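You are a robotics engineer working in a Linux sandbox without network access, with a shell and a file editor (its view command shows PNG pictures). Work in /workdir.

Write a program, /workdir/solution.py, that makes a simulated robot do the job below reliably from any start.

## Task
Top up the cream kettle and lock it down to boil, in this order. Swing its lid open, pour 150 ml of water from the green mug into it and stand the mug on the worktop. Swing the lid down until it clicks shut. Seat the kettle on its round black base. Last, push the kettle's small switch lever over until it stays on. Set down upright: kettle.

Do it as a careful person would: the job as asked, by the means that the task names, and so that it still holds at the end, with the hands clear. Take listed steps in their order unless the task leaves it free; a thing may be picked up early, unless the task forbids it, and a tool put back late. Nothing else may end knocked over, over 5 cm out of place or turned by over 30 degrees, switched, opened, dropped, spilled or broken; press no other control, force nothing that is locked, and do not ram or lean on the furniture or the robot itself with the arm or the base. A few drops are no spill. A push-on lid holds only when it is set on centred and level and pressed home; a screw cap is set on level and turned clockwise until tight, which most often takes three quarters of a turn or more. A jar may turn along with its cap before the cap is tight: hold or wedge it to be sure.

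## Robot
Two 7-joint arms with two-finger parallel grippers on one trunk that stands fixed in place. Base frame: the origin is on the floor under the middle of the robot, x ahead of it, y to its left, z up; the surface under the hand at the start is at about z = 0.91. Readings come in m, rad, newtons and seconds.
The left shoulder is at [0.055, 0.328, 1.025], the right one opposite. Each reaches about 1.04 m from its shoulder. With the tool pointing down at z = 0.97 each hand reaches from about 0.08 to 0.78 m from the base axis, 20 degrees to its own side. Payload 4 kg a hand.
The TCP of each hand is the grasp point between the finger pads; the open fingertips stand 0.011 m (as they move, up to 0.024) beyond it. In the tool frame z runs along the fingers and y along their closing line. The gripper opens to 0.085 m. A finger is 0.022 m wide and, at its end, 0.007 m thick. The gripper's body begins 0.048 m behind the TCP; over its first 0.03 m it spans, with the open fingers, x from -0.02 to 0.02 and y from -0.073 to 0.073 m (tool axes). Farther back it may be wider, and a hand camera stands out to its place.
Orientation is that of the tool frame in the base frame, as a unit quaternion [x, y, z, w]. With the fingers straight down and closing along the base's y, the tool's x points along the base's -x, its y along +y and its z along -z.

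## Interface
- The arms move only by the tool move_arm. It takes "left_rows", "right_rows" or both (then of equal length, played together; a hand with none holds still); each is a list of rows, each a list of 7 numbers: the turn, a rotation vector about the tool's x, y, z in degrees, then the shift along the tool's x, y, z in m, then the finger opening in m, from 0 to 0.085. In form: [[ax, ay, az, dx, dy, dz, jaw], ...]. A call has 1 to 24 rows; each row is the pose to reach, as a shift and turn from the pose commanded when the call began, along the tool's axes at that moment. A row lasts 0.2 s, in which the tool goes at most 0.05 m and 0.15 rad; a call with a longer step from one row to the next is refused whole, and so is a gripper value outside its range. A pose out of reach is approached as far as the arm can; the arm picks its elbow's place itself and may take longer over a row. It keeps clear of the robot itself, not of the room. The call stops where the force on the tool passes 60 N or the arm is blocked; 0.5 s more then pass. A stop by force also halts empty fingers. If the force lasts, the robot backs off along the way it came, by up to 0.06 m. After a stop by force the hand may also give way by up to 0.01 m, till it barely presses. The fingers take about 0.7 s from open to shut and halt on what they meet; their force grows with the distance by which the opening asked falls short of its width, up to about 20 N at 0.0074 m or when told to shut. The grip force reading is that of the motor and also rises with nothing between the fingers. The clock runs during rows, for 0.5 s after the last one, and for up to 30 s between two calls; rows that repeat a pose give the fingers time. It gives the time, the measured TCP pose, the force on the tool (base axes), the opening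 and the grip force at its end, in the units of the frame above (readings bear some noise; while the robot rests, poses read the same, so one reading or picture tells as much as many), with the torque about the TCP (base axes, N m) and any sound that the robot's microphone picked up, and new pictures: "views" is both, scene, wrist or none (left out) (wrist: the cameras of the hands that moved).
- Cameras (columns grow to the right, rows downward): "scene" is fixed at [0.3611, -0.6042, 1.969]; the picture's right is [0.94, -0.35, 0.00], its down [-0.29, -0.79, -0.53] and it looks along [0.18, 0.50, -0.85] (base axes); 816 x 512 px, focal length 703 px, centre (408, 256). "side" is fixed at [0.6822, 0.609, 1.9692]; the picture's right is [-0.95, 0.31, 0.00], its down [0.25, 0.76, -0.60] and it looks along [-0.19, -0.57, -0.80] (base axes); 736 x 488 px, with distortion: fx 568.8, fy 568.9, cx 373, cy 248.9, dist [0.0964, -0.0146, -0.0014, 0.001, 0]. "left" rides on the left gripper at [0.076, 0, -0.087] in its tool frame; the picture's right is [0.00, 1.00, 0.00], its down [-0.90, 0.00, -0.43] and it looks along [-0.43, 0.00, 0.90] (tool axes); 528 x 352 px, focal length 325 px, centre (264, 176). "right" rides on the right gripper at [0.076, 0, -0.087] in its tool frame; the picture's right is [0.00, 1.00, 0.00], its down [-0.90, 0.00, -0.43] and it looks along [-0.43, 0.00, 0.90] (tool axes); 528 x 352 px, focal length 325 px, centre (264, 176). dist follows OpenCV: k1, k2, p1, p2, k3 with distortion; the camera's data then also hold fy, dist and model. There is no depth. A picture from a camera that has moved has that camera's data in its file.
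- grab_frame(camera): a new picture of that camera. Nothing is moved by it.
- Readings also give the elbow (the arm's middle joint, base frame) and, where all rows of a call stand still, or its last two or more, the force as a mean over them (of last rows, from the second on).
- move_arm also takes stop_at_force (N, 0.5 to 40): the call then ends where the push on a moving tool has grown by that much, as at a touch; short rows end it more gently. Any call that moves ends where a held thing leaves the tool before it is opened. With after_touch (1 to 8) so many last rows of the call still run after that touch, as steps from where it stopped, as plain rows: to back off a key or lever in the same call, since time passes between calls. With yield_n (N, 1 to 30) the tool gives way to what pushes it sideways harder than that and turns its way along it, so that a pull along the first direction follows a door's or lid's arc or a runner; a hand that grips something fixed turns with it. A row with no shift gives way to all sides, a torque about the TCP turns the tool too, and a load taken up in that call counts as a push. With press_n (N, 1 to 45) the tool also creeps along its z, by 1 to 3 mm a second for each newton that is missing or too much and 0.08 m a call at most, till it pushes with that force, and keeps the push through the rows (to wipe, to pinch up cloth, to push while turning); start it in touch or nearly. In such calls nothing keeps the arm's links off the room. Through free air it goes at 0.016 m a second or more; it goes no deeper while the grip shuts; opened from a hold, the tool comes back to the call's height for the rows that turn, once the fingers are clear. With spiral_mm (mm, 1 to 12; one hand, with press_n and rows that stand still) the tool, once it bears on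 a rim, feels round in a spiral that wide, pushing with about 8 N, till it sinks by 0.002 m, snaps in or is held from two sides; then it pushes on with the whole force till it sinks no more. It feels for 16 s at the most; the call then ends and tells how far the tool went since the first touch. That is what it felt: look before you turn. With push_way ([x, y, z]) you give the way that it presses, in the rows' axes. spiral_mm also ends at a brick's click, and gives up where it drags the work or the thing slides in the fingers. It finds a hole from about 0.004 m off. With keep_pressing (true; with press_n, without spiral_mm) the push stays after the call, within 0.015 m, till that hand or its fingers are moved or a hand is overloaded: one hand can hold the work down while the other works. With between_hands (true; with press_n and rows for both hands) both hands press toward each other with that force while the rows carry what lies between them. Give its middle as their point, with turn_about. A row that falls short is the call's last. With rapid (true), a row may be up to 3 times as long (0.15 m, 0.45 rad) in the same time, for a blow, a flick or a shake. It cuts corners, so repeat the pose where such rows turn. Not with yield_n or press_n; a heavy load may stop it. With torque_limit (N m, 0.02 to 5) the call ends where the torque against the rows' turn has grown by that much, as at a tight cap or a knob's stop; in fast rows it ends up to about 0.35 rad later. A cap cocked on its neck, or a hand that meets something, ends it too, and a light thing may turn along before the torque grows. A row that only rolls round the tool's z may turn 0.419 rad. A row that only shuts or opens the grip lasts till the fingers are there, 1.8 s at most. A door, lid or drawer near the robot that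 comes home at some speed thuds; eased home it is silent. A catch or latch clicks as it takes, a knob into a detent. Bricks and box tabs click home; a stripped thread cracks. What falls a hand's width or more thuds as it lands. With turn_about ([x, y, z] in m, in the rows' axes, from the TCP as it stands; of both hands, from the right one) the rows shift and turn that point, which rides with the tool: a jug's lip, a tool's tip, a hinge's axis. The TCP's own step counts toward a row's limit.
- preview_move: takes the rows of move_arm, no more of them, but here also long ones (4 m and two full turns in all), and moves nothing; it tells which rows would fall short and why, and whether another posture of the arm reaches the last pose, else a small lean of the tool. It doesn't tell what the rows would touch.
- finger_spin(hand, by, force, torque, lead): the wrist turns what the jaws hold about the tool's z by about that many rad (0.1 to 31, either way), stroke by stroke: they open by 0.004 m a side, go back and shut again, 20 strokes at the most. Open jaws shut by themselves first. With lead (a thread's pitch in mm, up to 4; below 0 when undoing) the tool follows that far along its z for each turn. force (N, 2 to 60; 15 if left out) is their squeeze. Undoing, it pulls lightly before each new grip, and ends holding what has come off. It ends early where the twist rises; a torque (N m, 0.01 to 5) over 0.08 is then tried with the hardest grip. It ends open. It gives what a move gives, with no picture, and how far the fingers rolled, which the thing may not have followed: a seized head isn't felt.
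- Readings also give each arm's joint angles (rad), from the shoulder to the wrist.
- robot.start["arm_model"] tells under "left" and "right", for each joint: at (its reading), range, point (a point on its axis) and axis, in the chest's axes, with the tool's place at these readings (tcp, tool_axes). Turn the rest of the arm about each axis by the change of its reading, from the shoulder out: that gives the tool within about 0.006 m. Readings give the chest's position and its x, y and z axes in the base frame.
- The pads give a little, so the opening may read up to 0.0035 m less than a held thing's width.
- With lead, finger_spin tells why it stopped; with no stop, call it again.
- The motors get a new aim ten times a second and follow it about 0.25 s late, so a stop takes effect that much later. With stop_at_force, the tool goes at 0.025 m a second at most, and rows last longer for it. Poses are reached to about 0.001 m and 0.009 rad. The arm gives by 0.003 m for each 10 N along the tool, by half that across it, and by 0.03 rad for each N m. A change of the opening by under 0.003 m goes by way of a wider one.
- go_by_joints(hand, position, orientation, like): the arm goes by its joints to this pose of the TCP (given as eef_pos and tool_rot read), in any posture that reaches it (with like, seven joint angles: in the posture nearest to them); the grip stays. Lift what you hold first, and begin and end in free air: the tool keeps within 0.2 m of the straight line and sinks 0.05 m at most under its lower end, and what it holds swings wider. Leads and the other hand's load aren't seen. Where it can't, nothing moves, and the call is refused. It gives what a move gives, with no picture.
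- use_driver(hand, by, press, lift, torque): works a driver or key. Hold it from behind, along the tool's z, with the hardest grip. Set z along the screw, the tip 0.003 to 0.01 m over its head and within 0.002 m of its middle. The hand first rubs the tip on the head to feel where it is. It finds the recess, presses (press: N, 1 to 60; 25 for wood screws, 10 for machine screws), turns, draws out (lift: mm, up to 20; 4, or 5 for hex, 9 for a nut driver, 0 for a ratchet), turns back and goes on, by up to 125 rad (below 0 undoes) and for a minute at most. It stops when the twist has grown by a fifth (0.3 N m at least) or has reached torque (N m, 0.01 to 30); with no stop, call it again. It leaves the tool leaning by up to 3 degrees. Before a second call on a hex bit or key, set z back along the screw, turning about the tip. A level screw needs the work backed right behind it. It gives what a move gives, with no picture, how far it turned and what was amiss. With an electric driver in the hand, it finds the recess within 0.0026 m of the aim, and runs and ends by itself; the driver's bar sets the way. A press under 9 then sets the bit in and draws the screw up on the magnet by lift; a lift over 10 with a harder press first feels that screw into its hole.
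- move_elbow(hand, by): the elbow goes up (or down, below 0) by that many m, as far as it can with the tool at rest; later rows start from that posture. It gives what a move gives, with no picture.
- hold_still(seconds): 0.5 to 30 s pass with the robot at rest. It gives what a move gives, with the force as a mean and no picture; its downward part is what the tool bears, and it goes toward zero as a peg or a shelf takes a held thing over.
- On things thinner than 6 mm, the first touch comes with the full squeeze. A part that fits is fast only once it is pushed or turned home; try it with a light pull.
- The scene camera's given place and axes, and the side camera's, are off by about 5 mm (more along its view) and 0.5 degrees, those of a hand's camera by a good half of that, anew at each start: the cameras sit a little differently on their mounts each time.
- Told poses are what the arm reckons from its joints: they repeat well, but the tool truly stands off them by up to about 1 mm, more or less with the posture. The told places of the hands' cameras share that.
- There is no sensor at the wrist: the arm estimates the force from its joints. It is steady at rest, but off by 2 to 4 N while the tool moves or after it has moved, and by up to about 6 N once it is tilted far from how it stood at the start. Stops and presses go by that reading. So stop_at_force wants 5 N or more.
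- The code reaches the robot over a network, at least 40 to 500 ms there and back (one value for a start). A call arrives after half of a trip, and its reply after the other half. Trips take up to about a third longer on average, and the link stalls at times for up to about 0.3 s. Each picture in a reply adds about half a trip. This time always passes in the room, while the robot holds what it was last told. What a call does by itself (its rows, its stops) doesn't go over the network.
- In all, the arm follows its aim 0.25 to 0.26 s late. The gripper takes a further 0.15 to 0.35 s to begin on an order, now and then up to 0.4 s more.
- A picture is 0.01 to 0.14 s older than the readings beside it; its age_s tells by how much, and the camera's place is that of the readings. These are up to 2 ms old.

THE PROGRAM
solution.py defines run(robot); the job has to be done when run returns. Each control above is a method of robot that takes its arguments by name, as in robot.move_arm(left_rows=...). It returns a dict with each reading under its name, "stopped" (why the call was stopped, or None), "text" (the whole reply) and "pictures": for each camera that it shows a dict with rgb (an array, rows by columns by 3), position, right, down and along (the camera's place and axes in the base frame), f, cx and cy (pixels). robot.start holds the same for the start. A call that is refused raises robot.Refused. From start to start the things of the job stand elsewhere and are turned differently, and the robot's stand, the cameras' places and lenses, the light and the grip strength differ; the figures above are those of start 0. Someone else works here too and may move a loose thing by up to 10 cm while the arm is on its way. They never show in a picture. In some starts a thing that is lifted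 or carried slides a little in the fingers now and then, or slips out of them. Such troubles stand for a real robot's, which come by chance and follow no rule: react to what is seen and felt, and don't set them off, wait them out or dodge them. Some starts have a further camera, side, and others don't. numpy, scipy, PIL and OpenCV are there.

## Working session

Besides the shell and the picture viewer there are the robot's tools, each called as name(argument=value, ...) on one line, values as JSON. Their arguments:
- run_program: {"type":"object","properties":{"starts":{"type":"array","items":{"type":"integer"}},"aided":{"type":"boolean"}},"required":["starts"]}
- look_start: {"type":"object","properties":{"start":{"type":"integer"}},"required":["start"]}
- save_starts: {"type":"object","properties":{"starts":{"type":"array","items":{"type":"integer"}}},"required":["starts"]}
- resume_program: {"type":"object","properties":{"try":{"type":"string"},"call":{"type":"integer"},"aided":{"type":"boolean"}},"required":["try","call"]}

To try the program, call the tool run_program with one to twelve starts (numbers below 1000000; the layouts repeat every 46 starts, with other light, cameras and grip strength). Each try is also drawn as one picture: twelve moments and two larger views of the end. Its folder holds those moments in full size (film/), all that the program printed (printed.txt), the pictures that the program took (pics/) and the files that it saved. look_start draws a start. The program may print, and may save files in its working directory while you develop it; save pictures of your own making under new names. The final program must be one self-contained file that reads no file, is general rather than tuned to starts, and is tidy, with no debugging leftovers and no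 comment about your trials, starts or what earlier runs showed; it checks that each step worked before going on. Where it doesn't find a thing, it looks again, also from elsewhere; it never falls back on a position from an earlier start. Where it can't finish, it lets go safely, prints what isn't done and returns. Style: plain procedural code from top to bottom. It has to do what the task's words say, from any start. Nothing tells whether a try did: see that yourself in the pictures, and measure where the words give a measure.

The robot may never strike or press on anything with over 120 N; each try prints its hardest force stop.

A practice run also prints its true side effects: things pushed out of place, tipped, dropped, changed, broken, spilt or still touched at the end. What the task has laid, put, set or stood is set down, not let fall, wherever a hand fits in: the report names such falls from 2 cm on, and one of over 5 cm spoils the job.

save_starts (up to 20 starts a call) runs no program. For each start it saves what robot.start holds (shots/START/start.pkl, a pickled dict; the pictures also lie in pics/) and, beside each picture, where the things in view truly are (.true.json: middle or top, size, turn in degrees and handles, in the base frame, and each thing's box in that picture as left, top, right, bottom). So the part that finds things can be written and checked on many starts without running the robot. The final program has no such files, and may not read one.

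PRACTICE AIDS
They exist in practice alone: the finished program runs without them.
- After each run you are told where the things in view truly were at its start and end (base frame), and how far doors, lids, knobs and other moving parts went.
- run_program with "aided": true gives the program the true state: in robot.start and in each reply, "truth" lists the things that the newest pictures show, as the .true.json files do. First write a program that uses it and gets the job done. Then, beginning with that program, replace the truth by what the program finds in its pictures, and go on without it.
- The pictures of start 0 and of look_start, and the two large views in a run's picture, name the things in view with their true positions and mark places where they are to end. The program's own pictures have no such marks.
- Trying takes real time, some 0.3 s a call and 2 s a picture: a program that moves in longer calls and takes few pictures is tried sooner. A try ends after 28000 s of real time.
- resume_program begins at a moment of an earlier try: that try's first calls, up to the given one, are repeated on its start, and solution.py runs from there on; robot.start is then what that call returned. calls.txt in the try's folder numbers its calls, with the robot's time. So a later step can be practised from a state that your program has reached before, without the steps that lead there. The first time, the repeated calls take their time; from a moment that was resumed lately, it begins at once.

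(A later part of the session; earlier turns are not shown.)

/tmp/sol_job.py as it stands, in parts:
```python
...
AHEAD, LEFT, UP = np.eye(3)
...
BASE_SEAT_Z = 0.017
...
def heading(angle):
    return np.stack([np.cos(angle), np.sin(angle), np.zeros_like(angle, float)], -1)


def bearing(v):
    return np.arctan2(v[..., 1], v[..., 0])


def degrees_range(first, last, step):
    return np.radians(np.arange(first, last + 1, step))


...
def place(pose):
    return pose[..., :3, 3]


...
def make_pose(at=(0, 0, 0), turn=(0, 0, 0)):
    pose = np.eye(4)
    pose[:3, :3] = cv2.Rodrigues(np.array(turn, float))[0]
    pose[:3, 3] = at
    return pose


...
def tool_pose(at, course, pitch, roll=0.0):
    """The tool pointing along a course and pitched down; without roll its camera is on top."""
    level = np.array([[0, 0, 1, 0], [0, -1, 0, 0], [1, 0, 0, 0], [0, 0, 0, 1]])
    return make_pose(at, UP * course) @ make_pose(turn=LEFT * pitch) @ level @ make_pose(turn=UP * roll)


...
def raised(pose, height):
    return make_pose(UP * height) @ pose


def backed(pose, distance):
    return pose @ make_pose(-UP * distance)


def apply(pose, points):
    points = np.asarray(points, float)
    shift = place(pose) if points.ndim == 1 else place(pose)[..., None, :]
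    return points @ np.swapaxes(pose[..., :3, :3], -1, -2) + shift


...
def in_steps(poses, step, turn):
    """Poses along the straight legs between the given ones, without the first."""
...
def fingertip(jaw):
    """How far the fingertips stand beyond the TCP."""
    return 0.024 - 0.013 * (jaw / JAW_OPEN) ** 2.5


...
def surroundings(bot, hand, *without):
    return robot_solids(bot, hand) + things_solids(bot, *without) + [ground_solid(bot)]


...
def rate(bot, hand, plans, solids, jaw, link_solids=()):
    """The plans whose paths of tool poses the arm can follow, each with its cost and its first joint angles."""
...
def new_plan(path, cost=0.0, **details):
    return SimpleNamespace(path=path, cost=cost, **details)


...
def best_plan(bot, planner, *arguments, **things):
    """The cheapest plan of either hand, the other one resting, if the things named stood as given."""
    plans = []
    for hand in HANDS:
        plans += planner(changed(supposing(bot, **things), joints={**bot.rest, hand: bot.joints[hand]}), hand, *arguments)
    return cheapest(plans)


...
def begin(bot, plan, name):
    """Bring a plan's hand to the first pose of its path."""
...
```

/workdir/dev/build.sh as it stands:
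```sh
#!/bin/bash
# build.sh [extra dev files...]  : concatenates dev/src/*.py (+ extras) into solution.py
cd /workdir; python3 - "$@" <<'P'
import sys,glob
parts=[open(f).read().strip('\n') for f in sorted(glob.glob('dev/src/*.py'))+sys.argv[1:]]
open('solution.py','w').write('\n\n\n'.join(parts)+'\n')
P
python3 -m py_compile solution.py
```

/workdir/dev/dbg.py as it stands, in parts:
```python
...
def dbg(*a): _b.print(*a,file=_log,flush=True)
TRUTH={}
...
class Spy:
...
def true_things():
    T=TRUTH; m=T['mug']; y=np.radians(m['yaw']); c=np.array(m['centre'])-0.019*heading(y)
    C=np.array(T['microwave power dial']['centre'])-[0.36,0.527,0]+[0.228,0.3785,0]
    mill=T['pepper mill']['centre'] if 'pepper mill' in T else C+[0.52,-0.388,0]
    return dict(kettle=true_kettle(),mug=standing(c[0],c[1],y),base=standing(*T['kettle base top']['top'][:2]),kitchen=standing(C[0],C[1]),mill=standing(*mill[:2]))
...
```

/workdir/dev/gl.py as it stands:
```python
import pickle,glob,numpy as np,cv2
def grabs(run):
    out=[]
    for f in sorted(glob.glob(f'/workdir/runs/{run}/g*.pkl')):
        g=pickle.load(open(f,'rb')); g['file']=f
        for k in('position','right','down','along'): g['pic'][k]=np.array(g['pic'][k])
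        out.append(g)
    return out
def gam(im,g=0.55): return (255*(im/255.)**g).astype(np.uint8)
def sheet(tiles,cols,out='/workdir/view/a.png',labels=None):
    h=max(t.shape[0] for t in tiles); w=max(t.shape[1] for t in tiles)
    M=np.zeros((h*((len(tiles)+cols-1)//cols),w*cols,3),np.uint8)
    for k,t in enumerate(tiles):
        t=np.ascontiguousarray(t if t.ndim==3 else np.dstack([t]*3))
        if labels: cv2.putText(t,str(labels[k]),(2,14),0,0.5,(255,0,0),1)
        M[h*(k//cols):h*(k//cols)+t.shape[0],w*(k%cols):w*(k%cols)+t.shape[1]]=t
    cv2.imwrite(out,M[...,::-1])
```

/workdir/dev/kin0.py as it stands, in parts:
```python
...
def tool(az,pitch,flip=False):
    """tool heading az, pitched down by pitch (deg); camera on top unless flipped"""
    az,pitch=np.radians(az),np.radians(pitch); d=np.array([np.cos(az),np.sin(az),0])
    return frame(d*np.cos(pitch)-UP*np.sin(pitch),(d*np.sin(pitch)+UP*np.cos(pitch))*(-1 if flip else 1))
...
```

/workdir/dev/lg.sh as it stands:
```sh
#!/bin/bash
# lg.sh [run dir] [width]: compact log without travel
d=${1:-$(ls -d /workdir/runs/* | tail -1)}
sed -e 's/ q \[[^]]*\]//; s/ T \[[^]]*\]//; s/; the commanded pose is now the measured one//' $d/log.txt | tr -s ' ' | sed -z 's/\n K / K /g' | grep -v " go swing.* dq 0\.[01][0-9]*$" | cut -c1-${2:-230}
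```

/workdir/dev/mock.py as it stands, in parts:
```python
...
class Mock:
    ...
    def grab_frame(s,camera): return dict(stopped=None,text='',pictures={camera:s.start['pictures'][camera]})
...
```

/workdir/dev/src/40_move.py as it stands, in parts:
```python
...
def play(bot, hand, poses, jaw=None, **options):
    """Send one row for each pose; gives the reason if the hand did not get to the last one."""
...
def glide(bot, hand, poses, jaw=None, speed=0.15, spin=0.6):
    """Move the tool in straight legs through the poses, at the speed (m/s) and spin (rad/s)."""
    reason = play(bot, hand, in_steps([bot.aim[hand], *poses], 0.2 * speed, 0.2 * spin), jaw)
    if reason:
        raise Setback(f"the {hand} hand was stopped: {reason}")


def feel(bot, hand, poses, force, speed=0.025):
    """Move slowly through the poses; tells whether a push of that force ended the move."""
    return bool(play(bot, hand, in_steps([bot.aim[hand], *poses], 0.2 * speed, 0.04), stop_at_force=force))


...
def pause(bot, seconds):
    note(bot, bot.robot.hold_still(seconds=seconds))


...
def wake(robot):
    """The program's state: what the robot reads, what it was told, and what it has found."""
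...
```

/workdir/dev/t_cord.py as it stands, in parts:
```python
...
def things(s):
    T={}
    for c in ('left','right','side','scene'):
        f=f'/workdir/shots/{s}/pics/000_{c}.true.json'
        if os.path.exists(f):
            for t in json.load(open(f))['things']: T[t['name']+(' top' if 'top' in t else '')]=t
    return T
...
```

View /workdir/view/a.png

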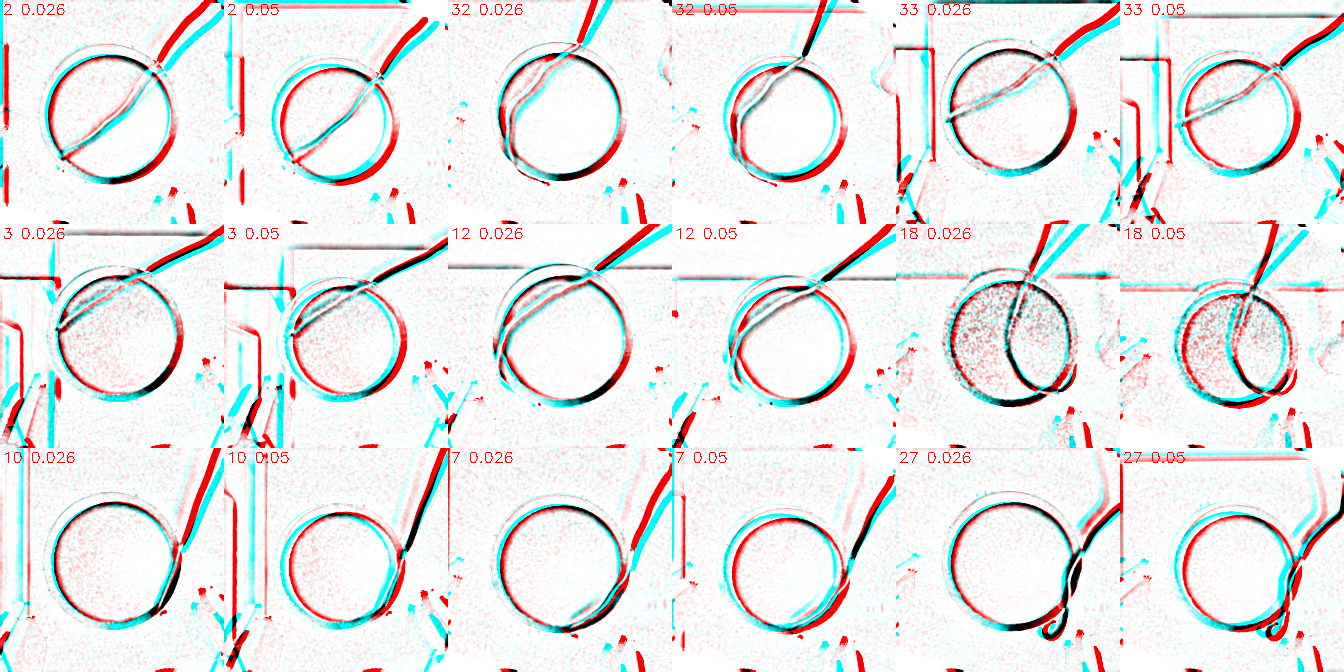

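```bash
cd /workdir; cat > dev/e9.py <<'P'
WAY={0.772:45,0.799:25,0.808:-80,0.729:-110,0.642:-80,0.78:65}
def plan_sweep(bot,hand,way):
    base=bot.things['base']; plans=[]
    for course,pitch in itertools.product(degrees_range(0,330,30),np.radians([50,60,75,90])):
        tips=[(-0.03,0.11),(-0.03,0.024),(0.05,0.026),(0.08,0.027),(0.105,0.027),(0.125,0.02),(0.11,0.11)]
        path=[backed(tool_pose(apply(base,r*heading(way)+UP*(z+0.011*np.cos(pitch))),course,pitch),fingertip(0)) for r,z in tips]
        plans.append(new_plan(path,2*np.cos(pitch)))
    return rate(bot,hand,plans,surroundings(bot,hand,'base'),0)
def run(robot):
    bot=wake(Spy(robot)); bot.things=true_things(); bot.rest=dict(bot.joints)
    B=place(bot.things['base']); way=np.radians(WAY[round(B[0],3)])
    plan=best_plan(bot,plan_sweep,way); dbg(plan.cost)
    if not np.isfinite(plan.cost): plan=best_plan(bot,plan_sweep,way-0.7); dbg('alt',plan.cost)
    begin(bot,plan,'cord'); h=plan.hand
    for p in plan.path[1:]:
        feel(bot,h,[p],12); bot.robot.grab_frame(camera=h); dbg(TRUTH['kettle base top'])
    glide(bot,h,[raised(plan.path[0],0.05)],jaw=0.085); pause(bot,3); bot.robot.grab_frame(camera=h); dbg(TRUTH['kettle base top'])
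P
dev/build.sh dev/dbg.py dev/stub.py dev/e9.py; cat /tmp/j0.txt | paste - - | tail -5| cut -c1-150
```

```text
31 Done, with 150 ml poured.	   sim 207 cpu 28
32 Done, with 150 ml poured.	   sim 203 cpu 35
33 Done, with 150 ml poured.	   sim 212 cpu 30
34 Done, with 150 ml poured.	   sim 195 cpu 17
35 Done, with 150 ml poured.	   sim 223 cpu 36
```

run_program(starts=[2,33,18,27], aided=true)

```text
start 2: the program ran to its end; ended at 34 s after 17 calls; force stops 0; side effects: none; picture: runs/020_start2/film.png
truly, at the start (base frame, m): kettle lid middle [0.77, -0.38, 1.109], turned to -0.0 degrees (shut 0.0, open 82.0); mug middle [0.524, 0.213, 0.957], turned 46.0 degrees; kettle middle [0.786, -0.356, 1.008], turned 58.0 degrees; left kitchen unit worktop top [0.638, -0.097, 0.91], turned -90.0 degrees; kettle base top [0.772, 0.141, 0.927], turned -132.0 degrees; kettle switch middle [0.88, -0.387, 0.932], turned to -0.0 degrees (shut 0.0, open 14.0); microwave power dial middle [0.46, 0.427, 1.044], turned to 180.0 degrees (shut 0.0, open 180.0); microwave timer dial middle [0.46, 0.427, 0.947], turned to 0.0 degrees (shut 0.0, open 300.0); microwave door middle [0.488, 0.656, 0.991], turned to 0.0 degrees (shut 0.0, open 100.0)
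truly, at the end (base frame, m): kettle lid middle [0.77, -0.38, 1.109], turned to -0.0 degrees (shut 0.0, open 82.0); mug middle [0.524, 0.213, 0.957], turned 46.0 degrees; kettle middle [0.786, -0.356, 1.008], turned 58.0 degrees; left kitchen unit worktop top [0.638, -0.097, 0.91], turned -90.0 degrees; kettle base top [0.845, 0.176, 0.927], turned -180.0 degrees; kettle switch middle [0.88, -0.387, 0.932], turned to -0.0 degrees (shut 0.0, open 14.0); kettle base cord middle [0.867, 0.119, 0.985]; kettle base middle [0.845, 0.176, 0.921], turned 0.0 degrees; kettle base plug middle [0.938, -0.02, 1.08], turned -90.0 degrees; pepper mill middle [0.848, -0.11, 1.0], turned 90.0 degrees; microwave plug middle [0.922, 0.45, 1.22], turned -90.0 degrees; microwave power dial middle [0.46, 0.427, 1.044], turned to 180.0 degrees (shut 0.0, open 180.0); microwave cord middle [0.888, 0.504, 0.949]; microwave timer dial middle [0.46, 0.427, 0.947], turned to 0.0 degrees (shut 0.0, open 300.0)
truly, parts that move: kettle lid turns from 0 (shut) to 82 (open) degrees: -0 at the start, -0 to -0 on the way, -0 at the end; kettle switch turns from 0 (shut) to 14 (open) degrees: -0 at the start, -0 to -0 on the way, -0 at the end; microwave power dial turns from 0 (shut) to 180 (open) degrees: 180 at the start, 180 to 180 on the way, 180 at the end; microwave timer dial turns from 0 (shut) to 300 (open) degrees: 0 at the start, 0 to 0 on the way, 0 at the end; microwave door turns from 0 (shut) to 100 (open) degrees: 0 at the start, 0 to 0 on the way, 0 at the end

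start 33: the program ran to its end; ended at 42 s after 18 calls; force stops 0; side effects: none; picture: runs/020_start33/film.png
truly, at the start (base frame, m): kettle lid middle [0.486, -0.177, 1.109], turned to -0.0 degrees (shut 0.0, open 82.0); mug middle [0.574, 0.303, 0.957], turned 132.0 degrees; kettle middle [0.512, -0.188, 1.008], turned -22.0 degrees; left kitchen unit worktop top [0.638, 0.003, 0.91], turned -90.0 degrees; kettle base top [0.799, 0.271, 0.927], turned -162.0 degrees; kettle switch middle [0.498, -0.286, 0.932], turned to -0.0 degrees (shut 0.0, open 14.0); microwave power dial middle [0.46, 0.527, 1.044], turned to 180.0 degrees (shut 0.0, open 180.0); microwave timer dial middle [0.46, 0.527, 0.947], turned to 0.0 degrees (shut 0.0, open 300.0)
truly, at the end (base frame, m): kettle lid middle [0.486, -0.177, 1.109], turned to -0.0 degrees (shut 0.0, open 82.0); mug middle [0.574, 0.303, 0.957], turned 132.0 degrees; kettle middle [0.512, -0.188, 1.008], turned -22.0 degrees; left kitchen unit worktop top [0.638, 0.003, 0.91], turned -90.0 degrees; kettle base top [0.856, 0.295, 0.927], turned 153.0 degrees; kettle switch middle [0.498, -0.286, 0.932], turned to -0.0 degrees (shut 0.0, open 14.0); kettle base cord middle [0.895, 0.228, 0.991]; kettle base middle [0.856, 0.295, 0.921], turned -27.0 degrees; kettle base plug middle [0.938, 0.08, 1.08], turned -90.0 degrees; pepper mill middle [0.848, -0.01, 1.0], turned 90.0 degrees; microwave plug middle [0.922, 0.55, 1.22], turned -90.0 degrees; microwave cord middle [0.888, 0.604, 0.949]; microwave power dial middle [0.46, 0.527, 1.044], turned to 180.0 degrees (shut 0.0, open 180.0); microwave timer dial middle [0.46, 0.527, 0.947], turned to 0.0 degrees (shut 0.0, open 300.0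)
truly, parts that move: kettle lid turns from 0 (shut) to 82 (open) degrees: -0 at the start, -0 to -0 on the way, -0 at the end; kettle switch turns from 0 (shut) to 14 (open) degrees: -0 at the start, -0 to -0 on the way, -0 at the end; microwave power dial turns from 0 (shut) to 180 (open) degrees: 180 at the start, 180 to 180 on the way, 180 at the end; microwave timer dial turns from 0 (shut) to 300 (open) degrees: 0 at the start, 0 to 0 on the way, 0 at the end

start 18: the program ran to its end; ended at 33 s after 18 calls; force stops 0; side effects: none; picture: runs/020_start18/film.png
truly, at the start (base frame, m): kettle lid middle [0.804, -0.245, 1.109], turned to -0.0 degrees (shut 0.0, open 82.0); mug middle [0.539, 0.032, 0.957], turned 79.0 degrees; kettle middle [0.776, -0.24, 1.008], turned 171.0 degrees; left kitchen unit worktop top [0.588, -0.047, 0.91], turned -90.0 degrees; kettle base top [0.808, 0.084, 0.927], turned 2.0 degrees; kettle switch middle [0.768, -0.141, 0.932], turned to -0.0 degrees (shut 0.0, open 14.0); microwave power dial middle [0.41, 0.477, 1.044], turned to 180.0 degrees (shut 0.0, open 180.0); microwave timer dial middle [0.41, 0.477, 0.947], turned to 0.0 degrees (shut 0.0, open 300.0); microwave door middle [0.438, 0.706, 0.991], turned to 0.0 degrees (shut 0.0, open 100.0)
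truly, at the end (base frame, m): kettle lid middle [0.804, -0.245, 1.109], turned to -0.0 degrees (shut 0.0, open 82.0); mug middle [0.539, 0.032, 0.957], turned 79.0 degrees; kettle middle [0.776, -0.24, 1.008], turned 171.0 degrees; left kitchen unit worktop top [0.588, -0.047, 0.91], turned -90.0 degrees; kettle base top [0.808, 0.084, 0.927], turned 2.0 degrees; kettle switch middle [0.768, -0.141, 0.932], turned to -0.0 degrees (shut 0.0, open 14.0); kettle base plug middle [0.888, 0.03, 1.08], turned -90.0 degrees; kettle base cord middle [0.796, 0.02, 0.956]; kettle base middle [0.808, 0.084, 0.921], turned -178.0 degrees; pepper mill middle [0.798, -0.06, 1.0], turned 90.0 degrees; microwave plug middle [0.872, 0.5, 1.22], turned -90.0 degrees
truly, parts that move: kettle lid turns from 0 (shut) to 82 (open) degrees: -0 at the start, -0 to -0 on the way, -0 at the end; kettle switch turns from 0 (shut) to 14 (open) degrees: -0 at the start, -0 to -0 on the way, -0 at the end; microwave power dial turns from 0 (shut) to 180 (open) degrees: 180 at the start, 180 to 180 on the way, 180 at the end; microwave timer dial turns from 0 (shut) to 300 (open) degrees: 0 at the start, 0 to 0 on the way, 0 at the end; microwave door turns from 0 (shut) to 100 (open) degrees: 0 at the start, 0 to 0 on the way, 0 at the end

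start 27: the program ran to its end; ended at 35 s after 18 calls; force stops 0; side effects: none; picture: runs/020_start27/film.png
truly, at the start (base frame, m): kettle lid middle [0.562, -0.296, 1.109], turned to -0.0 degrees (shut 0.0, open 82.0); mug middle [0.511, 0.006, 0.957], turned 40.0 degrees; kettle middle [0.575, -0.321, 1.008], turned -62.0 degrees; left kitchen unit worktop top [0.588, -0.047, 0.91], turned -90.0 degrees; kettle base top [0.729, 0.155, 0.927], turned -53.0 degrees; kettle switch middle [0.501, -0.388, 0.932], turned to -0.0 degrees (shut 0.0, open 14.0); microwave power dial middle [0.41, 0.477, 1.044], turned to 180.0 degrees (shut 0.0, open 180.0); microwave timer dial middle [0.41, 0.477, 0.947], turned to 0.0 degrees (shut 0.0, open 300.0); microwave door middle [0.438, 0.706, 0.991], turned to 0.0 degrees (shut 0.0, open 100.0)
truly, at the end (base frame, m): kettle lid middle [0.562, -0.296, 1.109], turned to -0.0 degrees (shut 0.0, open 82.0); mug middle [0.511, 0.006, 0.957], turned 40.0 degrees; kettle middle [0.575, -0.321, 1.008], turned -62.0 degrees; left kitchen unit worktop top [0.588, -0.047, 0.91], turned -90.0 degrees; kettle base top [0.711, 0.128, 0.927], turned -46.0 degrees; kettle switch middle [0.501, -0.388, 0.932], turned to -0.0 degrees (shut 0.0, open 14.0); kettle base middle [0.711, 0.128, 0.921], turned 134.0 degrees; kettle base cord middle [0.75, 0.039, 0.957]; kettle base plug middle [0.888, 0.03, 1.08], turned -90.0 degrees; pepper mill middle [0.798, -0.06, 1.0], turned 90.0 degrees; microwave plug middle [0.872, 0.5, 1.22], turned -90.0 degrees; microwave cord middle [0.838, 0.554, 0.949]; microwave power dial middle [0.41, 0.477, 1.044], turned to 180.0 degrees (shut 0.0, open 180.0)
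truly, parts that move: kettle lid turns from 0 (shut) to 82 (open) degrees: -0 at the start, -0 to -0 on the way, -0 at the end; kettle switch turns from 0 (shut) to 14 (open) degrees: -0 at the start, -0 to -0 on the way, -0 at the end; microwave power dial turns from 0 (shut) to 180 (open) degrees: 180 at the start, 180 to 180 on the way, 180 at the end; microwave timer dial turns from 0 (shut) to 300 (open) degrees: 0 at the start, 0 to 0 on the way, 0 at the end; microwave door turns from 0 (shut) to 100 (open) degrees: 0 at the start, 0 to 0 on the way, 0 at the end
```

```bash
cd /workdir; for s in 2 33 18 27; do dev/lg.sh runs/020_start$s 150 | sed -e "s/{'name': 'kettle base', 'top'://; s/'size.*'yaw'//" | paste - - | cut -c1-170; done; python3 - <<'P'
import sys; sys.path.insert(0,'/workdir/dev')
from gl import *
T=[];L=[]
for s in [2,33,18,27]:
    G=grabs(f'020_start{s}')
    for i in (0,2,4,6):
        if i<len(G): T.append(gam(G[i]['pic']['rgb'])[:300,70:460]); L.append(f'{s} {i}')
sheet(T,4,labels=L)
P
```

```text
2.610750812282492	 #1 1.8 (3) mo set_jaw<begin l [0.3738, 0.3358, 1.1292] F [-0.12, -0.99, -1.12] w 0.0 17.6
 #3 13.6 (29) mo feel l [0.7392, 0.1198, 0.9601] F [-0.6, 2.9, -1.7] w 0.0 17.6	 [0.772, 0.141, 0.927], : -132.0}
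 #5 17.7 (42) mo feel l [0.7956, 0.1765, 0.9625] F [-2.4, -0.6, -0.7] w 0.0 18.0	 [0.804, 0.169, 0.927], : -156.0}
 #7 19.9 (50) mo feel l [0.8166, 0.1974, 0.9628] F [-1.0, -0.9, -1.9] w 0.0 17.8	 [0.822, 0.181, 0.927], : -167.0}
 #9 21.7 (57) mo feel l [0.8345, 0.2154, 0.9623] F [-0.6, -2.1, -0.2] w 0.0 17.6	 [0.839, 0.191, 0.927], : -176.0}
 #11 23.5 (63) mo feel l [0.8482, 0.229, 0.9557] F [-1.3, -0.7, -0.8] w 0.0 17.4	 [0.852, 0.197, 0.927], : 177.0}
 #13 28.1 (79) mo feel l [0.8373, 0.2183, 1.0458] F [-1.8, 0.0, -5.1] w 0.0 18.0	 [0.854, 0.181, 0.959], : 175.0}
 #15 30.0 (86) mo l [0.7389, 0.1192, 1.0967] F [-1.1, 0.4, -0.6] w 0.0853 0.0	 #16 33.6 (92) ho pause l [0.7392, 0.1196, 1.0963] F [-0.8, 1.25, -0.16] w 0.0853 0.1
 [0.845, 0.176, 0.927], : -180.0}	
3.107171673911272	 #1 2.2 (5) mo set_jaw<begin l [0.3739, 0.3351, 1.1299] F [-0.56, -0.55, -0.31] w 0.0 29.3
 #4 14.9 (27) mo feel l [0.7585, 0.2505, 0.9589] F [0.3, -0.1, -1.1] w 0.0 28.9	 [0.799, 0.271, 0.927], : -162.0}
 #6 20.1 (40) mo feel l [0.8306, 0.2846, 0.9614] F [-4.0, 0.7, -0.1] w 0.0 29.1	 [0.802, 0.271, 0.927], : -164.0}
 #8 23.2 (54) mo feel l [0.8575, 0.2966, 0.9623] F [-2.3, -2.1, -0.5] w 0.0 29.0	 [0.83, 0.294, 0.927], : -177.0}
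 #10 26.0 (63) mo feel l [0.8805, 0.307, 0.9623] F [-2.8, -3.3, -1.8] w 0.0 29.6	 [0.845, 0.303, 0.927], : 178.0}
 #12 28.7 (75) mo feel l [0.8985, 0.3157, 0.9554] F [-1.6, -1.9, 0.5] w 0.0 28.6	 [0.857, 0.308, 0.927], : 173.0}
 #14 34.2 (98) mo feel l [0.8847, 0.3098, 1.045] F [-2.2, 0.0, -3.7] w 0.0 29.3	 [0.861, 0.298, 0.959], : 159.0}
 #16 37.0 (110) mo l [0.7581, 0.2514, 1.0957] F [-1.7, -0.8, -1.9] w 0.0852 0.1	 #17 41.0 (117) ho pause l [0.758, 0.2505, 1.095] F [-1.6, -1.71, -0.79] w 0.0852 0.1
 [0.856, 0.295, 0.927], : 153.0}	
inf	alt 2.661749332136223
 #1 2.1 (4) mo set_jaw<begin l [0.3734, 0.3352, 1.1303] F [-0.03, 0.16, -0.18] w 0.0 19.6	 #4 13.4 (26) mo feel l [0.8098, 0.1174, 0.9586] F [-1.0, 1.0, -1.1] w 0.0 19.4
 [0.808, 0.084, 0.927], : 2.0}	 #6 17.5 (38) mo feel l [0.77, 0.049, 0.9617] F [1.0, 1.8, -1.8] w 0.0 19.5
 [0.808, 0.084, 0.927], : 2.0}	 #8 19.6 (45) mo feel l [0.7552, 0.0228, 0.9625] F [1.0, 3.2, -1.2] w 0.0 19.6
 [0.808, 0.084, 0.927], : 2.0}	 #10 21.6 (53) mo feel l [0.744, 0.0024, 0.9637] F [2.3, 3.1, 0.4] w 0.0 19.4
 [0.808, 0.084, 0.927], : 2.0}	 #12 23.3 (59) mo feel l [0.7318, -0.0157, 0.9558] F [0.8, 2.9, -0.6] w 0.0 19.4
 [0.808, 0.084, 0.927], : 2.0}	 #14 27.8 (72) mo feel l [0.7401, -0.0035, 1.0461] F [-1.4, -0.3, -1.3] w 0.0 19.1
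 [0.808, 0.084, 0.927], : 2.0}	 #16 29.5 (76) mo l [0.8093, 0.1177, 1.0962] F [-0.5, 1.3, -1.4] w 0.0852 0.0
 #17 33.1 (79) ho pause l [0.8098, 0.1177, 1.0955] F [-0.91, 0.62, -1.29] w 0.0852 0.1	 [0.808, 0.084, 0.927], : 2.0}
2.1554796175631954	 #1 1.8 (3) mo set_jaw<begin l [0.3737, 0.3357, 1.1293] F [0.35, 0.48, 0.54] w 0.0 19.0
 #4 13.3 (25) mo feel l [0.734, 0.1859, 0.9593] F [0.8, 1.0, 1.0] w 0.0 18.4	 [0.729, 0.155, 0.927], : -53.0}
 #6 17.7 (34) mo feel l [0.7064, 0.111, 0.9621] F [-0.4, 0.4, 0.6] w 0.0 18.8	 [0.729, 0.155, 0.927], : -53.0}
 #8 20.0 (40) mo feel l [0.6965, 0.0832, 0.9632] F [0.7, 0.6, 0.8] w 0.0 18.6	 [0.729, 0.155, 0.927], : -53.0}
 #10 21.9 (48) mo feel l [0.6875, 0.0598, 0.9626] F [0.9, 2.6, -0.8] w 0.0 19.0	 [0.727, 0.15, 0.927], : -51.0}
 #12 23.9 (56) mo feel l [0.6808, 0.0411, 0.9564] F [2.3, 1.4, 2.1] w 0.0 18.6	 [0.717, 0.136, 0.927], : -48.0}
 #14 28.7 (66) mo feel l [0.6862, 0.0556, 1.0466] F [-0.8, 1.4, -0.1] w 0.0 18.6	 [0.711, 0.128, 0.927], : -46.0}
 #16 30.7 (70) mo l [0.7339, 0.1866, 1.0951] F [-0.5, -0.4, 0.4] w 0.0853 0.1	 #17 34.3 (75) ho pause l [0.7336, 0.1864, 1.0957] F [-0.06, 0.61, 0.61] w 0.0853 0.0
 [0.711, 0.128, 0.927], : -46.0}	
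```

View /workdir/view/a.png

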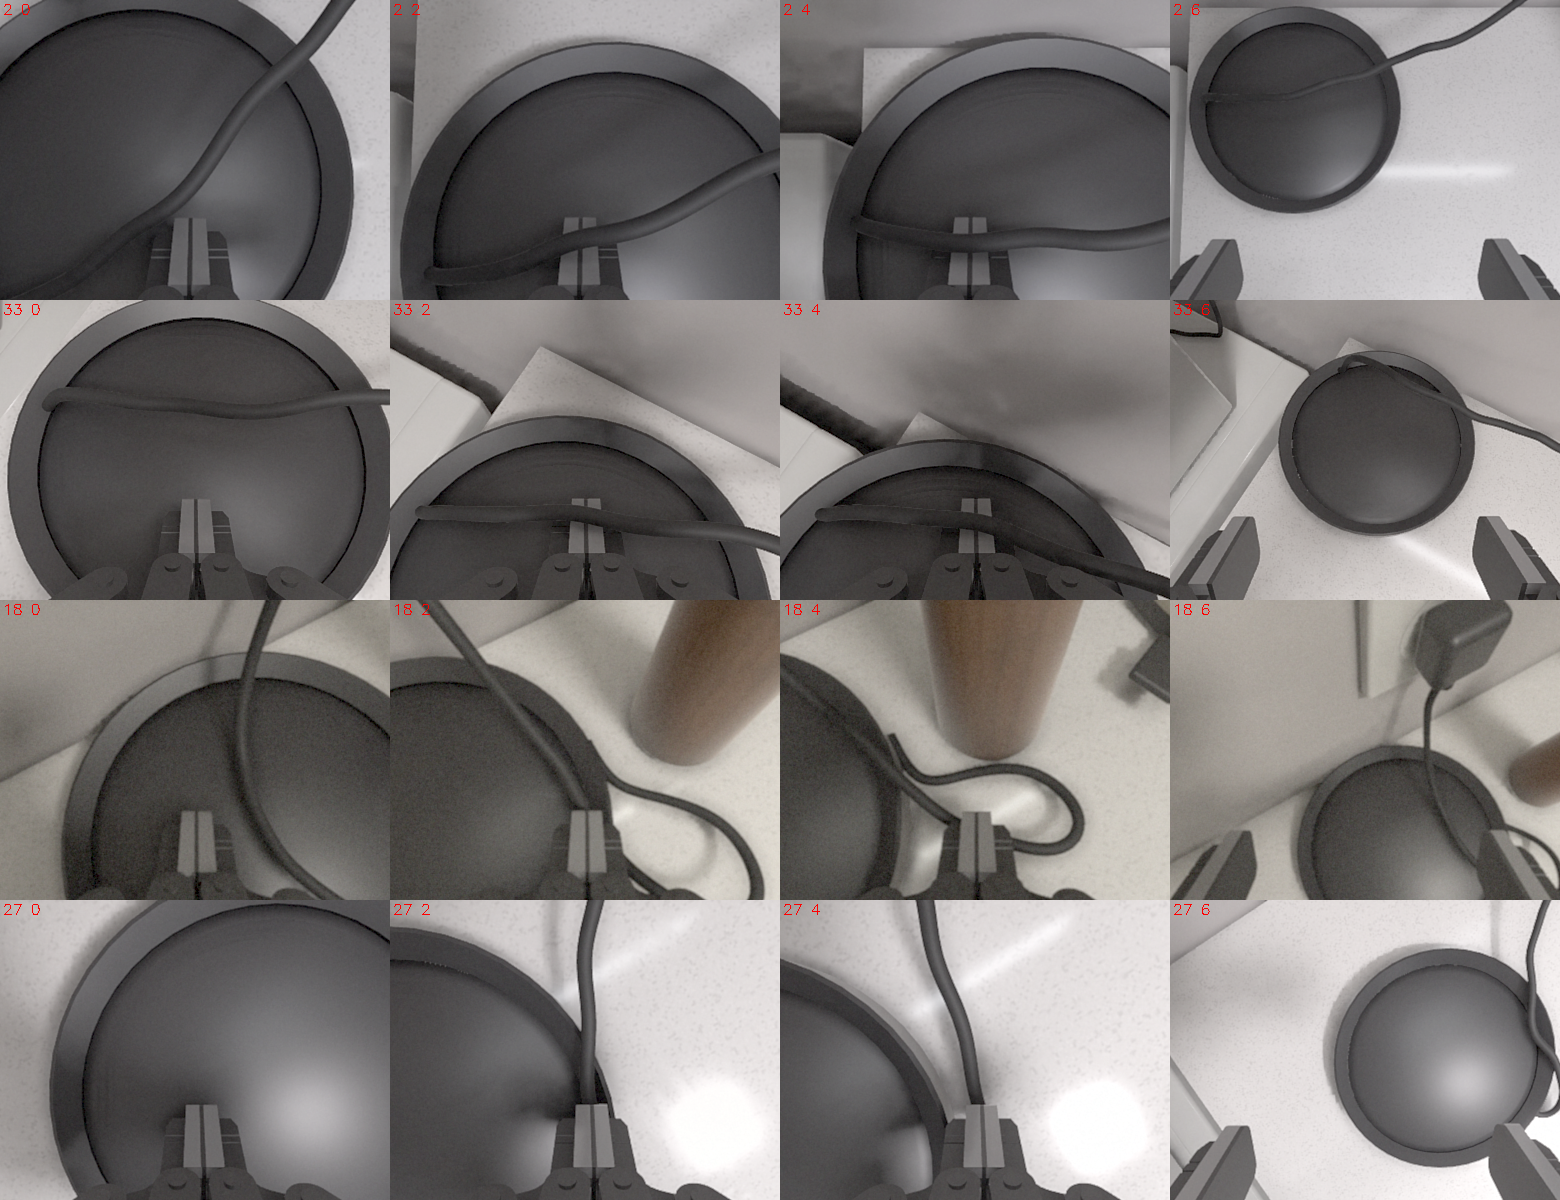

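```bash
cd /workdir; cat > dev/e10.py <<'P'
WAY={0.772:(-1,165),0.642:(1,172),0.856:(-1,155),0.695:(1,155),0.903:(-1,150),0.808:(1,145)}
PLUG=np.array([0.6,-0.3,0])
def plan_tow(bot,hand,side,goal):
    c=place(bot.things['base']); plug=apply(bot.things['kitchen'],PLUG); plans=[]
    a0=bearing(plug-c)+side*0.87; a1=a0+side*((side*(bearing(goal-plug)-a0))%(2*np.pi))
    t=np.linspace(0,1,9)
    tips=c+(goal-c)*t[:,None]+0.06*heading(a0+(a1-a0)*np.sin(t*np.pi/2))+UP*BASE_SEAT_Z
    for course,pitch in itertools.product(degrees_range(0,330,30),np.radians([45,60,75])):
        path=[tool_pose(p,course,pitch)@make_pose([0.011,0,-fingertip(0)]) for p in tips]
        plans.append(new_plan([raised(path[0],0.1),raised(path[0],0.01),*path,raised(path[-1],0.1)],2*np.cos(pitch)))
    return rate(bot,hand,plans,surroundings(bot,hand,'base'),0)
def run(robot):
    bot=wake(Spy(robot)); bot.things=true_things(); bot.rest=dict(bot.joints)
    B=place(bot.things['base']); side,way=WAY[round(B[0],3)]
    plug=apply(bot.things['kitchen'],PLUG); goal=plug+max(0.33,np.linalg.norm(B-plug)+0.11)*heading(np.radians(way)); dbg(goal)
    plan=best_plan(bot,plan_tow,side,goal); dbg(plan.cost)
    begin(bot,plan,'cord'); h=plan.hand
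    glide(bot,h,[plan.path[1]],speed=0.08); feel(bot,h,[raised(plan.path[2],-0.002)],6,speed=0.01)
    down=(bot.aim[h][:3,:3].T@-UP).tolist()
    for i in (3,5,7,9):
        dz=place(bot.aim[h])[2]-place(plan.path[2])[2]
        r=play(bot,h,in_steps([bot.aim[h],*[raised(p,dz) for p in plan.path[i:i+2]]],0.008,0.1),press_n=9,push_way=down); bot.aim[h]=bot.tool[h]
        bot.robot.grab_frame(camera=h); dbg(TRUTH['kettle base top'])
    glide(bot,h,[plan.path[-1]],speed=0.06)
    glide(bot,h,[raised(plan.path[-1],0.08)],jaw=0.085); pause(bot,1); bot.robot.grab_frame(camera=h); dbg(TRUTH['kettle base top'])
P
dev/build.sh dev/dbg.py dev/stub.py dev/e10.py
```

```text
(no output)
```

run_program(starts=[2,13,3,10,12,18], aided=true)

```text
start 2: the program ran to its end; ended at 30 s after 17 calls; force stops 0; side effects: kettle base was pushed out of place; picture: runs/021_start2/film.png
truly, at the start (base frame, m): kettle lid middle [0.77, -0.38, 1.109], turned to -0.0 degrees (shut 0.0, open 82.0); mug middle [0.524, 0.213, 0.957], turned 46.0 degrees; kettle middle [0.786, -0.356, 1.008], turned 58.0 degrees; left kitchen unit worktop top [0.638, -0.097, 0.91], turned -90.0 degrees; kettle base top [0.772, 0.141, 0.927], turned -132.0 degrees; kettle switch middle [0.88, -0.387, 0.932], turned to -0.0 degrees (shut 0.0, open 14.0); microwave power dial middle [0.46, 0.427, 1.044], turned to 180.0 degrees (shut 0.0, open 180.0); microwave timer dial middle [0.46, 0.427, 0.947], turned to 0.0 degrees (shut 0.0, open 300.0); microwave door middle [0.488, 0.656, 0.991], turned to 0.0 degrees (shut 0.0, open 100.0)
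truly, at the end (base frame, m): kettle lid middle [0.77, -0.38, 1.109], turned to -0.0 degrees (shut 0.0, open 82.0); mug middle [0.524, 0.213, 0.957], turned 46.0 degrees; kettle middle [0.786, -0.356, 1.008], turned 58.0 degrees; left kitchen unit worktop top [0.638, -0.097, 0.91], turned -90.0 degrees; kettle base top [0.611, 0.078, 0.927], turned 146.0 degrees; kettle switch middle [0.88, -0.387, 0.932], turned to -0.0 degrees (shut 0.0, open 14.0); kettle base middle [0.611, 0.078, 0.921], turned -34.0 degrees; kettle base cord middle [0.788, 0.042, 0.972]; microwave power dial middle [0.46, 0.427, 1.044], turned to 180.0 degrees (shut 0.0, open 180.0); pepper mill middle [0.848, -0.11, 1.0], turned 90.0 degrees; microwave timer dial middle [0.46, 0.427, 0.947], turned to 0.0 degrees (shut 0.0, open 300.0); kettle base plug middle [0.938, -0.02, 1.08], turned -90.0 degrees
truly, parts that move: kettle lid turns from 0 (shut) to 82 (open) degrees: -0 at the start, -0 to -0 on the way, -0 at the end; kettle switch turns from 0 (shut) to 14 (open) degrees: -0 at the start, -0 to -0 on the way, -0 at the end; microwave power dial turns from 0 (shut) to 180 (open) degrees: 180 at the start, 180 to 180 on the way, 180 at the end; microwave timer dial turns from 0 (shut) to 300 (open) degrees: 0 at the start, 0 to 0 on the way, 0 at the end; microwave door turns from 0 (shut) to 100 (open) degrees: 0 at the start, 0 to 0 on the way, 0 at the end

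start 13: the program ran to its end; ended at 33 s after 17 calls; force stops 0; side effects: kettle base was pushed out of place; picture: runs/021_start13/film.png
truly, at the start (base frame, m): kettle lid middle [0.623, -0.276, 1.109], turned to -0.0 degrees (shut 0.0, open 82.0); mug middle [0.447, 0.22, 0.957], turned 132.0 degrees; kettle middle [0.613, -0.302, 1.008], turned -111.0 degrees; left kitchen unit worktop top [0.588, -0.097, 0.91], turned -90.0 degrees; kettle base top [0.642, 0.0, 0.927], turned -64.0 degrees; kettle switch middle [0.514, -0.29, 0.932], turned to -0.0 degrees (shut 0.0, open 14.0); microwave power dial middle [0.41, 0.427, 1.044], turned to 180.0 degrees (shut 0.0, open 180.0); microwave timer dial middle [0.41, 0.427, 0.947], turned to 0.0 degrees (shut 0.0, open 300.0); microwave door middle [0.438, 0.656, 0.991], turned to 0.0 degrees (shut 0.0, open 100.0)
truly, at the end (base frame, m): kettle lid middle [0.623, -0.276, 1.109], turned to -0.0 degrees (shut 0.0, open 82.0); mug middle [0.447, 0.22, 0.957], turned 132.0 degrees; kettle middle [0.613, -0.302, 1.008], turned -111.0 degrees; left kitchen unit worktop top [0.588, -0.097, 0.91], turned -90.0 degrees; kettle base top [0.534, 0.008, 0.927], turned 38.0 degrees; kettle switch middle [0.514, -0.29, 0.932], turned to -0.0 degrees (shut 0.0, open 14.0); kettle base middle [0.534, 0.008, 0.921], turned -142.0 degrees; kettle base cord middle [0.718, -0.02, 0.976]; pepper mill middle [0.798, -0.11, 1.0], turned 90.0 degrees; kettle base plug middle [0.888, -0.02, 1.08], turned -90.0 degrees; microwave power dial middle [0.41, 0.427, 1.044], turned to 180.0 degrees (shut 0.0, open 180.0); microwave timer dial middle [0.41, 0.427, 0.947], turned to 0.0 degrees (shut 0.0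, open 300.0)
truly, parts that move: kettle lid turns from 0 (shut) to 82 (open) degrees: -0 at the start, -0 to -0 on the way, -0 at the end; kettle switch turns from 0 (shut) to 14 (open) degrees: -0 at the start, -0 to -0 on the way, -0 at the end; microwave power dial turns from 0 (shut) to 180 (open) degrees: 180 at the start, 180 to 180 on the way, 180 at the end; microwave timer dial turns from 0 (shut) to 300 (open) degrees: 0 at the start, 0 to 0 on the way, 0 at the end; microwave door turns from 0 (shut) to 100 (open) degrees: 0 at the start, 0 to 0 on the way, 0 at the end

start 3: the program ran to its end; ended at 31 s after 17 calls; force stops 0; side effects: kettle base was pushed out of place; kettle base cord was pushed out of place; picture: runs/021_start3/film.png
truly, at the start (base frame, m): kettle lid middle [0.493, -0.143, 1.109], turned to -0.0 degrees (shut 0.0, open 82.0); mug middle [0.489, 0.111, 0.957], turned 154.0 degrees; kettle middle [0.494, -0.171, 1.008], turned -86.0 degrees; left kitchen unit worktop top [0.688, -0.047, 0.91], turned -90.0 degrees; kettle base top [0.856, 0.246, 0.927], turned -178.0 degrees; kettle switch middle [0.4, -0.202, 0.932], turned to -0.0 degrees (shut 0.0, open 14.0); microwave power dial middle [0.51, 0.477, 1.044], turned to 180.0 degrees (shut 0.0, open 180.0); microwave timer dial middle [0.51, 0.477, 0.947], turned to 0.0 degrees (shut 0.0, open 300.0); microwave door middle [0.538, 0.706, 0.991], turned to 0.0 degrees (shut 0.0, open 100.0)
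truly, at the end (base frame, m): kettle lid middle [0.493, -0.143, 1.109], turned to -0.0 degrees (shut 0.0, open 82.0); mug middle [0.489, 0.111, 0.957], turned 154.0 degrees; kettle middle [0.494, -0.171, 1.008], turned -86.0 degrees; left kitchen unit worktop top [0.688, -0.047, 0.91], turned -90.0 degrees; kettle base top [0.668, 0.202, 0.927], turned 121.0 degrees; kettle switch middle [0.4, -0.202, 0.932], turned to -0.0 degrees (shut 0.0, open 14.0); kettle base middle [0.668, 0.202, 0.921], turned -59.0 degrees; microwave power dial middle [0.51, 0.477, 1.044], turned to 180.0 degrees (shut 0.0, open 180.0); kettle base cord middle [0.859, 0.124, 0.968]; microwave timer dial middle [0.51, 0.477, 0.947], turned to 0.0 degrees (shut 0.0, open 300.0); kettle base plug middle [0.988, 0.03, 1.08], turned -90.0 degrees; pepper mill middle [0.898, -0.06, 1.0], turned 90.0 degrees
truly, parts that move: kettle lid turns from 0 (shut) to 82 (open) degrees: -0 at the start, -0 to -0 on the way, -0 at the end; kettle switch turns from 0 (shut) to 14 (open) degrees: -0 at the start, -0 to -0 on the way, -0 at the end; microwave power dial turns from 0 (shut) to 180 (open) degrees: 180 at the start, 180 to 180 on the way, 180 at the end; microwave timer dial turns from 0 (shut) to 300 (open) degrees: 0 at the start, 0 to 0 on the way, 0 at the end; microwave door turns from 0 (shut) to 100 (open) degrees: 0 at the start, 0 to 0 on the way, 0 at the end

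start 10: the program ran to its end; ended at 37 s after 17 calls; force stops 0; side effects: kettle base was pushed out of place; picture: runs/021_start10/film.png
truly, at the start (base frame, m): kettle lid middle [0.61, -0.1, 1.109], turned to -0.0 degrees (shut 0.0, open 82.0); mug middle [0.438, 0.195, 0.957], turned 55.0 degrees; kettle middle [0.619, -0.073, 1.008], turned 74.0 degrees; left kitchen unit worktop top [0.638, 0.003, 0.91], turned -90.0 degrees; kettle base top [0.695, 0.26, 0.927], turned -43.0 degrees; kettle switch middle [0.718, -0.077, 0.932], turned to -0.0 degrees (shut 0.0, open 14.0); microwave power dial middle [0.46, 0.527, 1.044], turned to 180.0 degrees (shut 0.0, open 180.0); microwave timer dial middle [0.46, 0.527, 0.947], turned to 0.0 degrees (shut 0.0, open 300.0); kettle base middle [0.695, 0.26, 0.921], turned 137.0 degrees
truly, at the end (base frame, m): kettle lid middle [0.61, -0.1, 1.109], turned to -0.0 degrees (shut 0.0, open 82.0); mug middle [0.438, 0.195, 0.957], turned 56.0 degrees; kettle middle [0.619, -0.073, 1.008], turned 74.0 degrees; left kitchen unit worktop top [0.638, 0.003, 0.91], turned -90.0 degrees; kettle base top [0.559, 0.225, 0.927], turned 61.0 degrees; kettle switch middle [0.718, -0.077, 0.932], turned to -0.0 degrees (shut 0.0, open 14.0); kettle base middle [0.559, 0.225, 0.921], turned -119.0 degrees; microwave power dial middle [0.46, 0.527, 1.044], turned to 180.0 degrees (shut 0.0, open 180.0); microwave timer dial middle [0.46, 0.527, 0.947], turned to 0.0 degrees (shut 0.0, open 300.0); kettle base cord middle [0.779, 0.146, 0.978]
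truly, parts that move: kettle lid turns from 0 (shut) to 82 (open) degrees: -0 at the start, -0 to -0 on the way, -0 at the end; kettle switch turns from 0 (shut) to 14 (open) degrees: -0 at the start, -0 to -0 on the way, -0 at the end; microwave power dial turns from 0 (shut) to 180 (open) degrees: 180 at the start, 180 to 180 on the way, 180 at the end; microwave timer dial turns from 0 (shut) to 300 (open) degrees: 0 at the start, 0 to 0 on the way, 0 at the end

start 12: the program ran to its end; ended at 28 s after 17 calls; force stops 0; side effects: kettle base was pushed out of place; picture: runs/021_start12/film.png
truly, at the start (base frame, m): kettle lid middle [0.529, -0.137, 1.109], turned to -0.0 degrees (shut 0.0, open 82.0); mug middle [0.562, 0.077, 0.957], turned 37.0 degrees; kettle middle [0.534, -0.165, 1.008], turned -79.0 degrees; left kitchen unit worktop top [0.688, -0.047, 0.91], turned -90.0 degrees; kettle base top [0.903, 0.153, 0.927], turned -111.0 degrees; kettle switch middle [0.444, -0.207, 0.932], turned to -0.0 degrees (shut 0.0, open 14.0); microwave power dial middle [0.51, 0.477, 1.044], turned to 180.0 degrees (shut 0.0, open 180.0); microwave timer dial middle [0.51, 0.477, 0.947], turned to 0.0 degrees (shut 0.0, open 300.0); microwave door middle [0.538, 0.706, 0.991], turned to 0.0 degrees (shut 0.0, open 100.0)
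truly, at the end (base frame, m): kettle lid middle [0.529, -0.137, 1.109], turned to -0.0 degrees (shut 0.0, open 82.0); mug middle [0.562, 0.077, 0.957], turned 37.0 degrees; kettle middle [0.534, -0.165, 1.008], turned -79.0 degrees; left kitchen unit worktop top [0.688, -0.047, 0.91], turned -90.0 degrees; kettle base top [0.694, 0.177, 0.927], turned 142.0 degrees; kettle switch middle [0.444, -0.207, 0.932], turned to -0.0 degrees (shut 0.0, open 14.0); kettle base middle [0.694, 0.177, 0.921], turned -38.0 degrees; microwave power dial middle [0.51, 0.477, 1.044], turned to 180.0 degrees (shut 0.0, open 180.0); kettle base cord middle [0.883, 0.136, 0.959]; microwave timer dial middle [0.51, 0.477, 0.947], turned to 0.0 degrees (shut 0.0, open 300.0); kettle base plug middle [0.988, 0.03, 1.08], turned -90.0 degrees; pepper mill middle [0.898, -0.06, 1.0], turned 90.0 degrees; microwave plug middle [0.972, 0.5, 1.22], turned -90.0 degrees
truly, parts that move: kettle lid turns from 0 (shut) to 82 (open) degrees: -0 at the start, -0 to -0 on the way, -0 at the end; kettle switch turns from 0 (shut) to 14 (open) degrees: -0 at the start, -0 to -0 on the way, -0 at the end; microwave power dial turns from 0 (shut) to 180 (open) degrees: 180 at the start, 180 to 180 on the way, 180 at the end; microwave timer dial turns from 0 (shut) to 300 (open) degrees: 0 at the start, 0 to 0 on the way, 0 at the end; microwave door turns from 0 (shut) to 100 (open) degrees: 0 at the start, 0 to 0 on the way, 0 at the end

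start 18: the program ran to its end; ended at 35 s after 17 calls; force stops 0; side effects: kettle base was pushed out of place; picture: runs/021_start18/film.png
truly, at the start (base frame, m): kettle lid middle [0.804, -0.245, 1.109], turned to -0.0 degrees (shut 0.0, open 82.0); mug middle [0.539, 0.032, 0.957], turned 79.0 degrees; kettle middle [0.776, -0.24, 1.008], turned 171.0 degrees; left kitchen unit worktop top [0.588, -0.047, 0.91], turned -90.0 degrees; kettle base top [0.808, 0.084, 0.927], turned 2.0 degrees; kettle switch middle [0.768, -0.141, 0.932], turned to -0.0 degrees (shut 0.0, open 14.0); microwave power dial middle [0.41, 0.477, 1.044], turned to 180.0 degrees (shut 0.0, open 180.0); microwave timer dial middle [0.41, 0.477, 0.947], turned to 0.0 degrees (shut 0.0, open 300.0); microwave door middle [0.438, 0.706, 0.991], turned to 0.0 degrees (shut 0.0, open 100.0)
truly, at the end (base frame, m): kettle lid middle [0.804, -0.245, 1.109], turned to -0.0 degrees (shut 0.0, open 82.0); mug middle [0.539, 0.032, 0.957], turned 79.0 degrees; kettle middle [0.776, -0.24, 1.008], turned 171.0 degrees; left kitchen unit worktop top [0.588, -0.047, 0.91], turned -90.0 degrees; kettle base top [0.661, 0.157, 0.927], turned 75.0 degrees; kettle switch middle [0.768, -0.141, 0.932], turned to -0.0 degrees (shut 0.0, open 14.0); kettle base middle [0.661, 0.157, 0.921], turned -105.0 degrees; microwave power dial middle [0.41, 0.477, 1.044], turned to 180.0 degrees (shut 0.0, open 180.0); microwave timer dial middle [0.41, 0.477, 0.947], turned to 0.0 degrees (shut 0.0, open 300.0); kettle base cord middle [0.792, 0.088, 0.971]; kettle base plug middle [0.888, 0.03, 1.08], turned -90.0 degrees; microwave plug middle [0.872, 0.5, 1.22], turned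 -90.0 degrees; pepper mill middle [0.798, -0.06, 1.0], turned 90.0 degrees
truly, parts that move: kettle lid turns from 0 (shut) to 82 (open) degrees: -0 at the start, -0 to -0 on the way, -0 at the end; kettle switch turns from 0 (shut) to 14 (open) degrees: -0 at the start, -0 to -0 on the way, -0 at the end; microwave power dial turns from 0 (shut) to 180 (open) degrees: 180 at the start, 180 to 180 on the way, 180 at the end; microwave timer dial turns from 0 (shut) to 300 (open) degrees: 0 at the start, 0 to 0 on the way, 0 at the end; microwave door turns from 0 (shut) to 100 (open) degrees: 0 at the start, 0 to 0 on the way, 0 at the end
```

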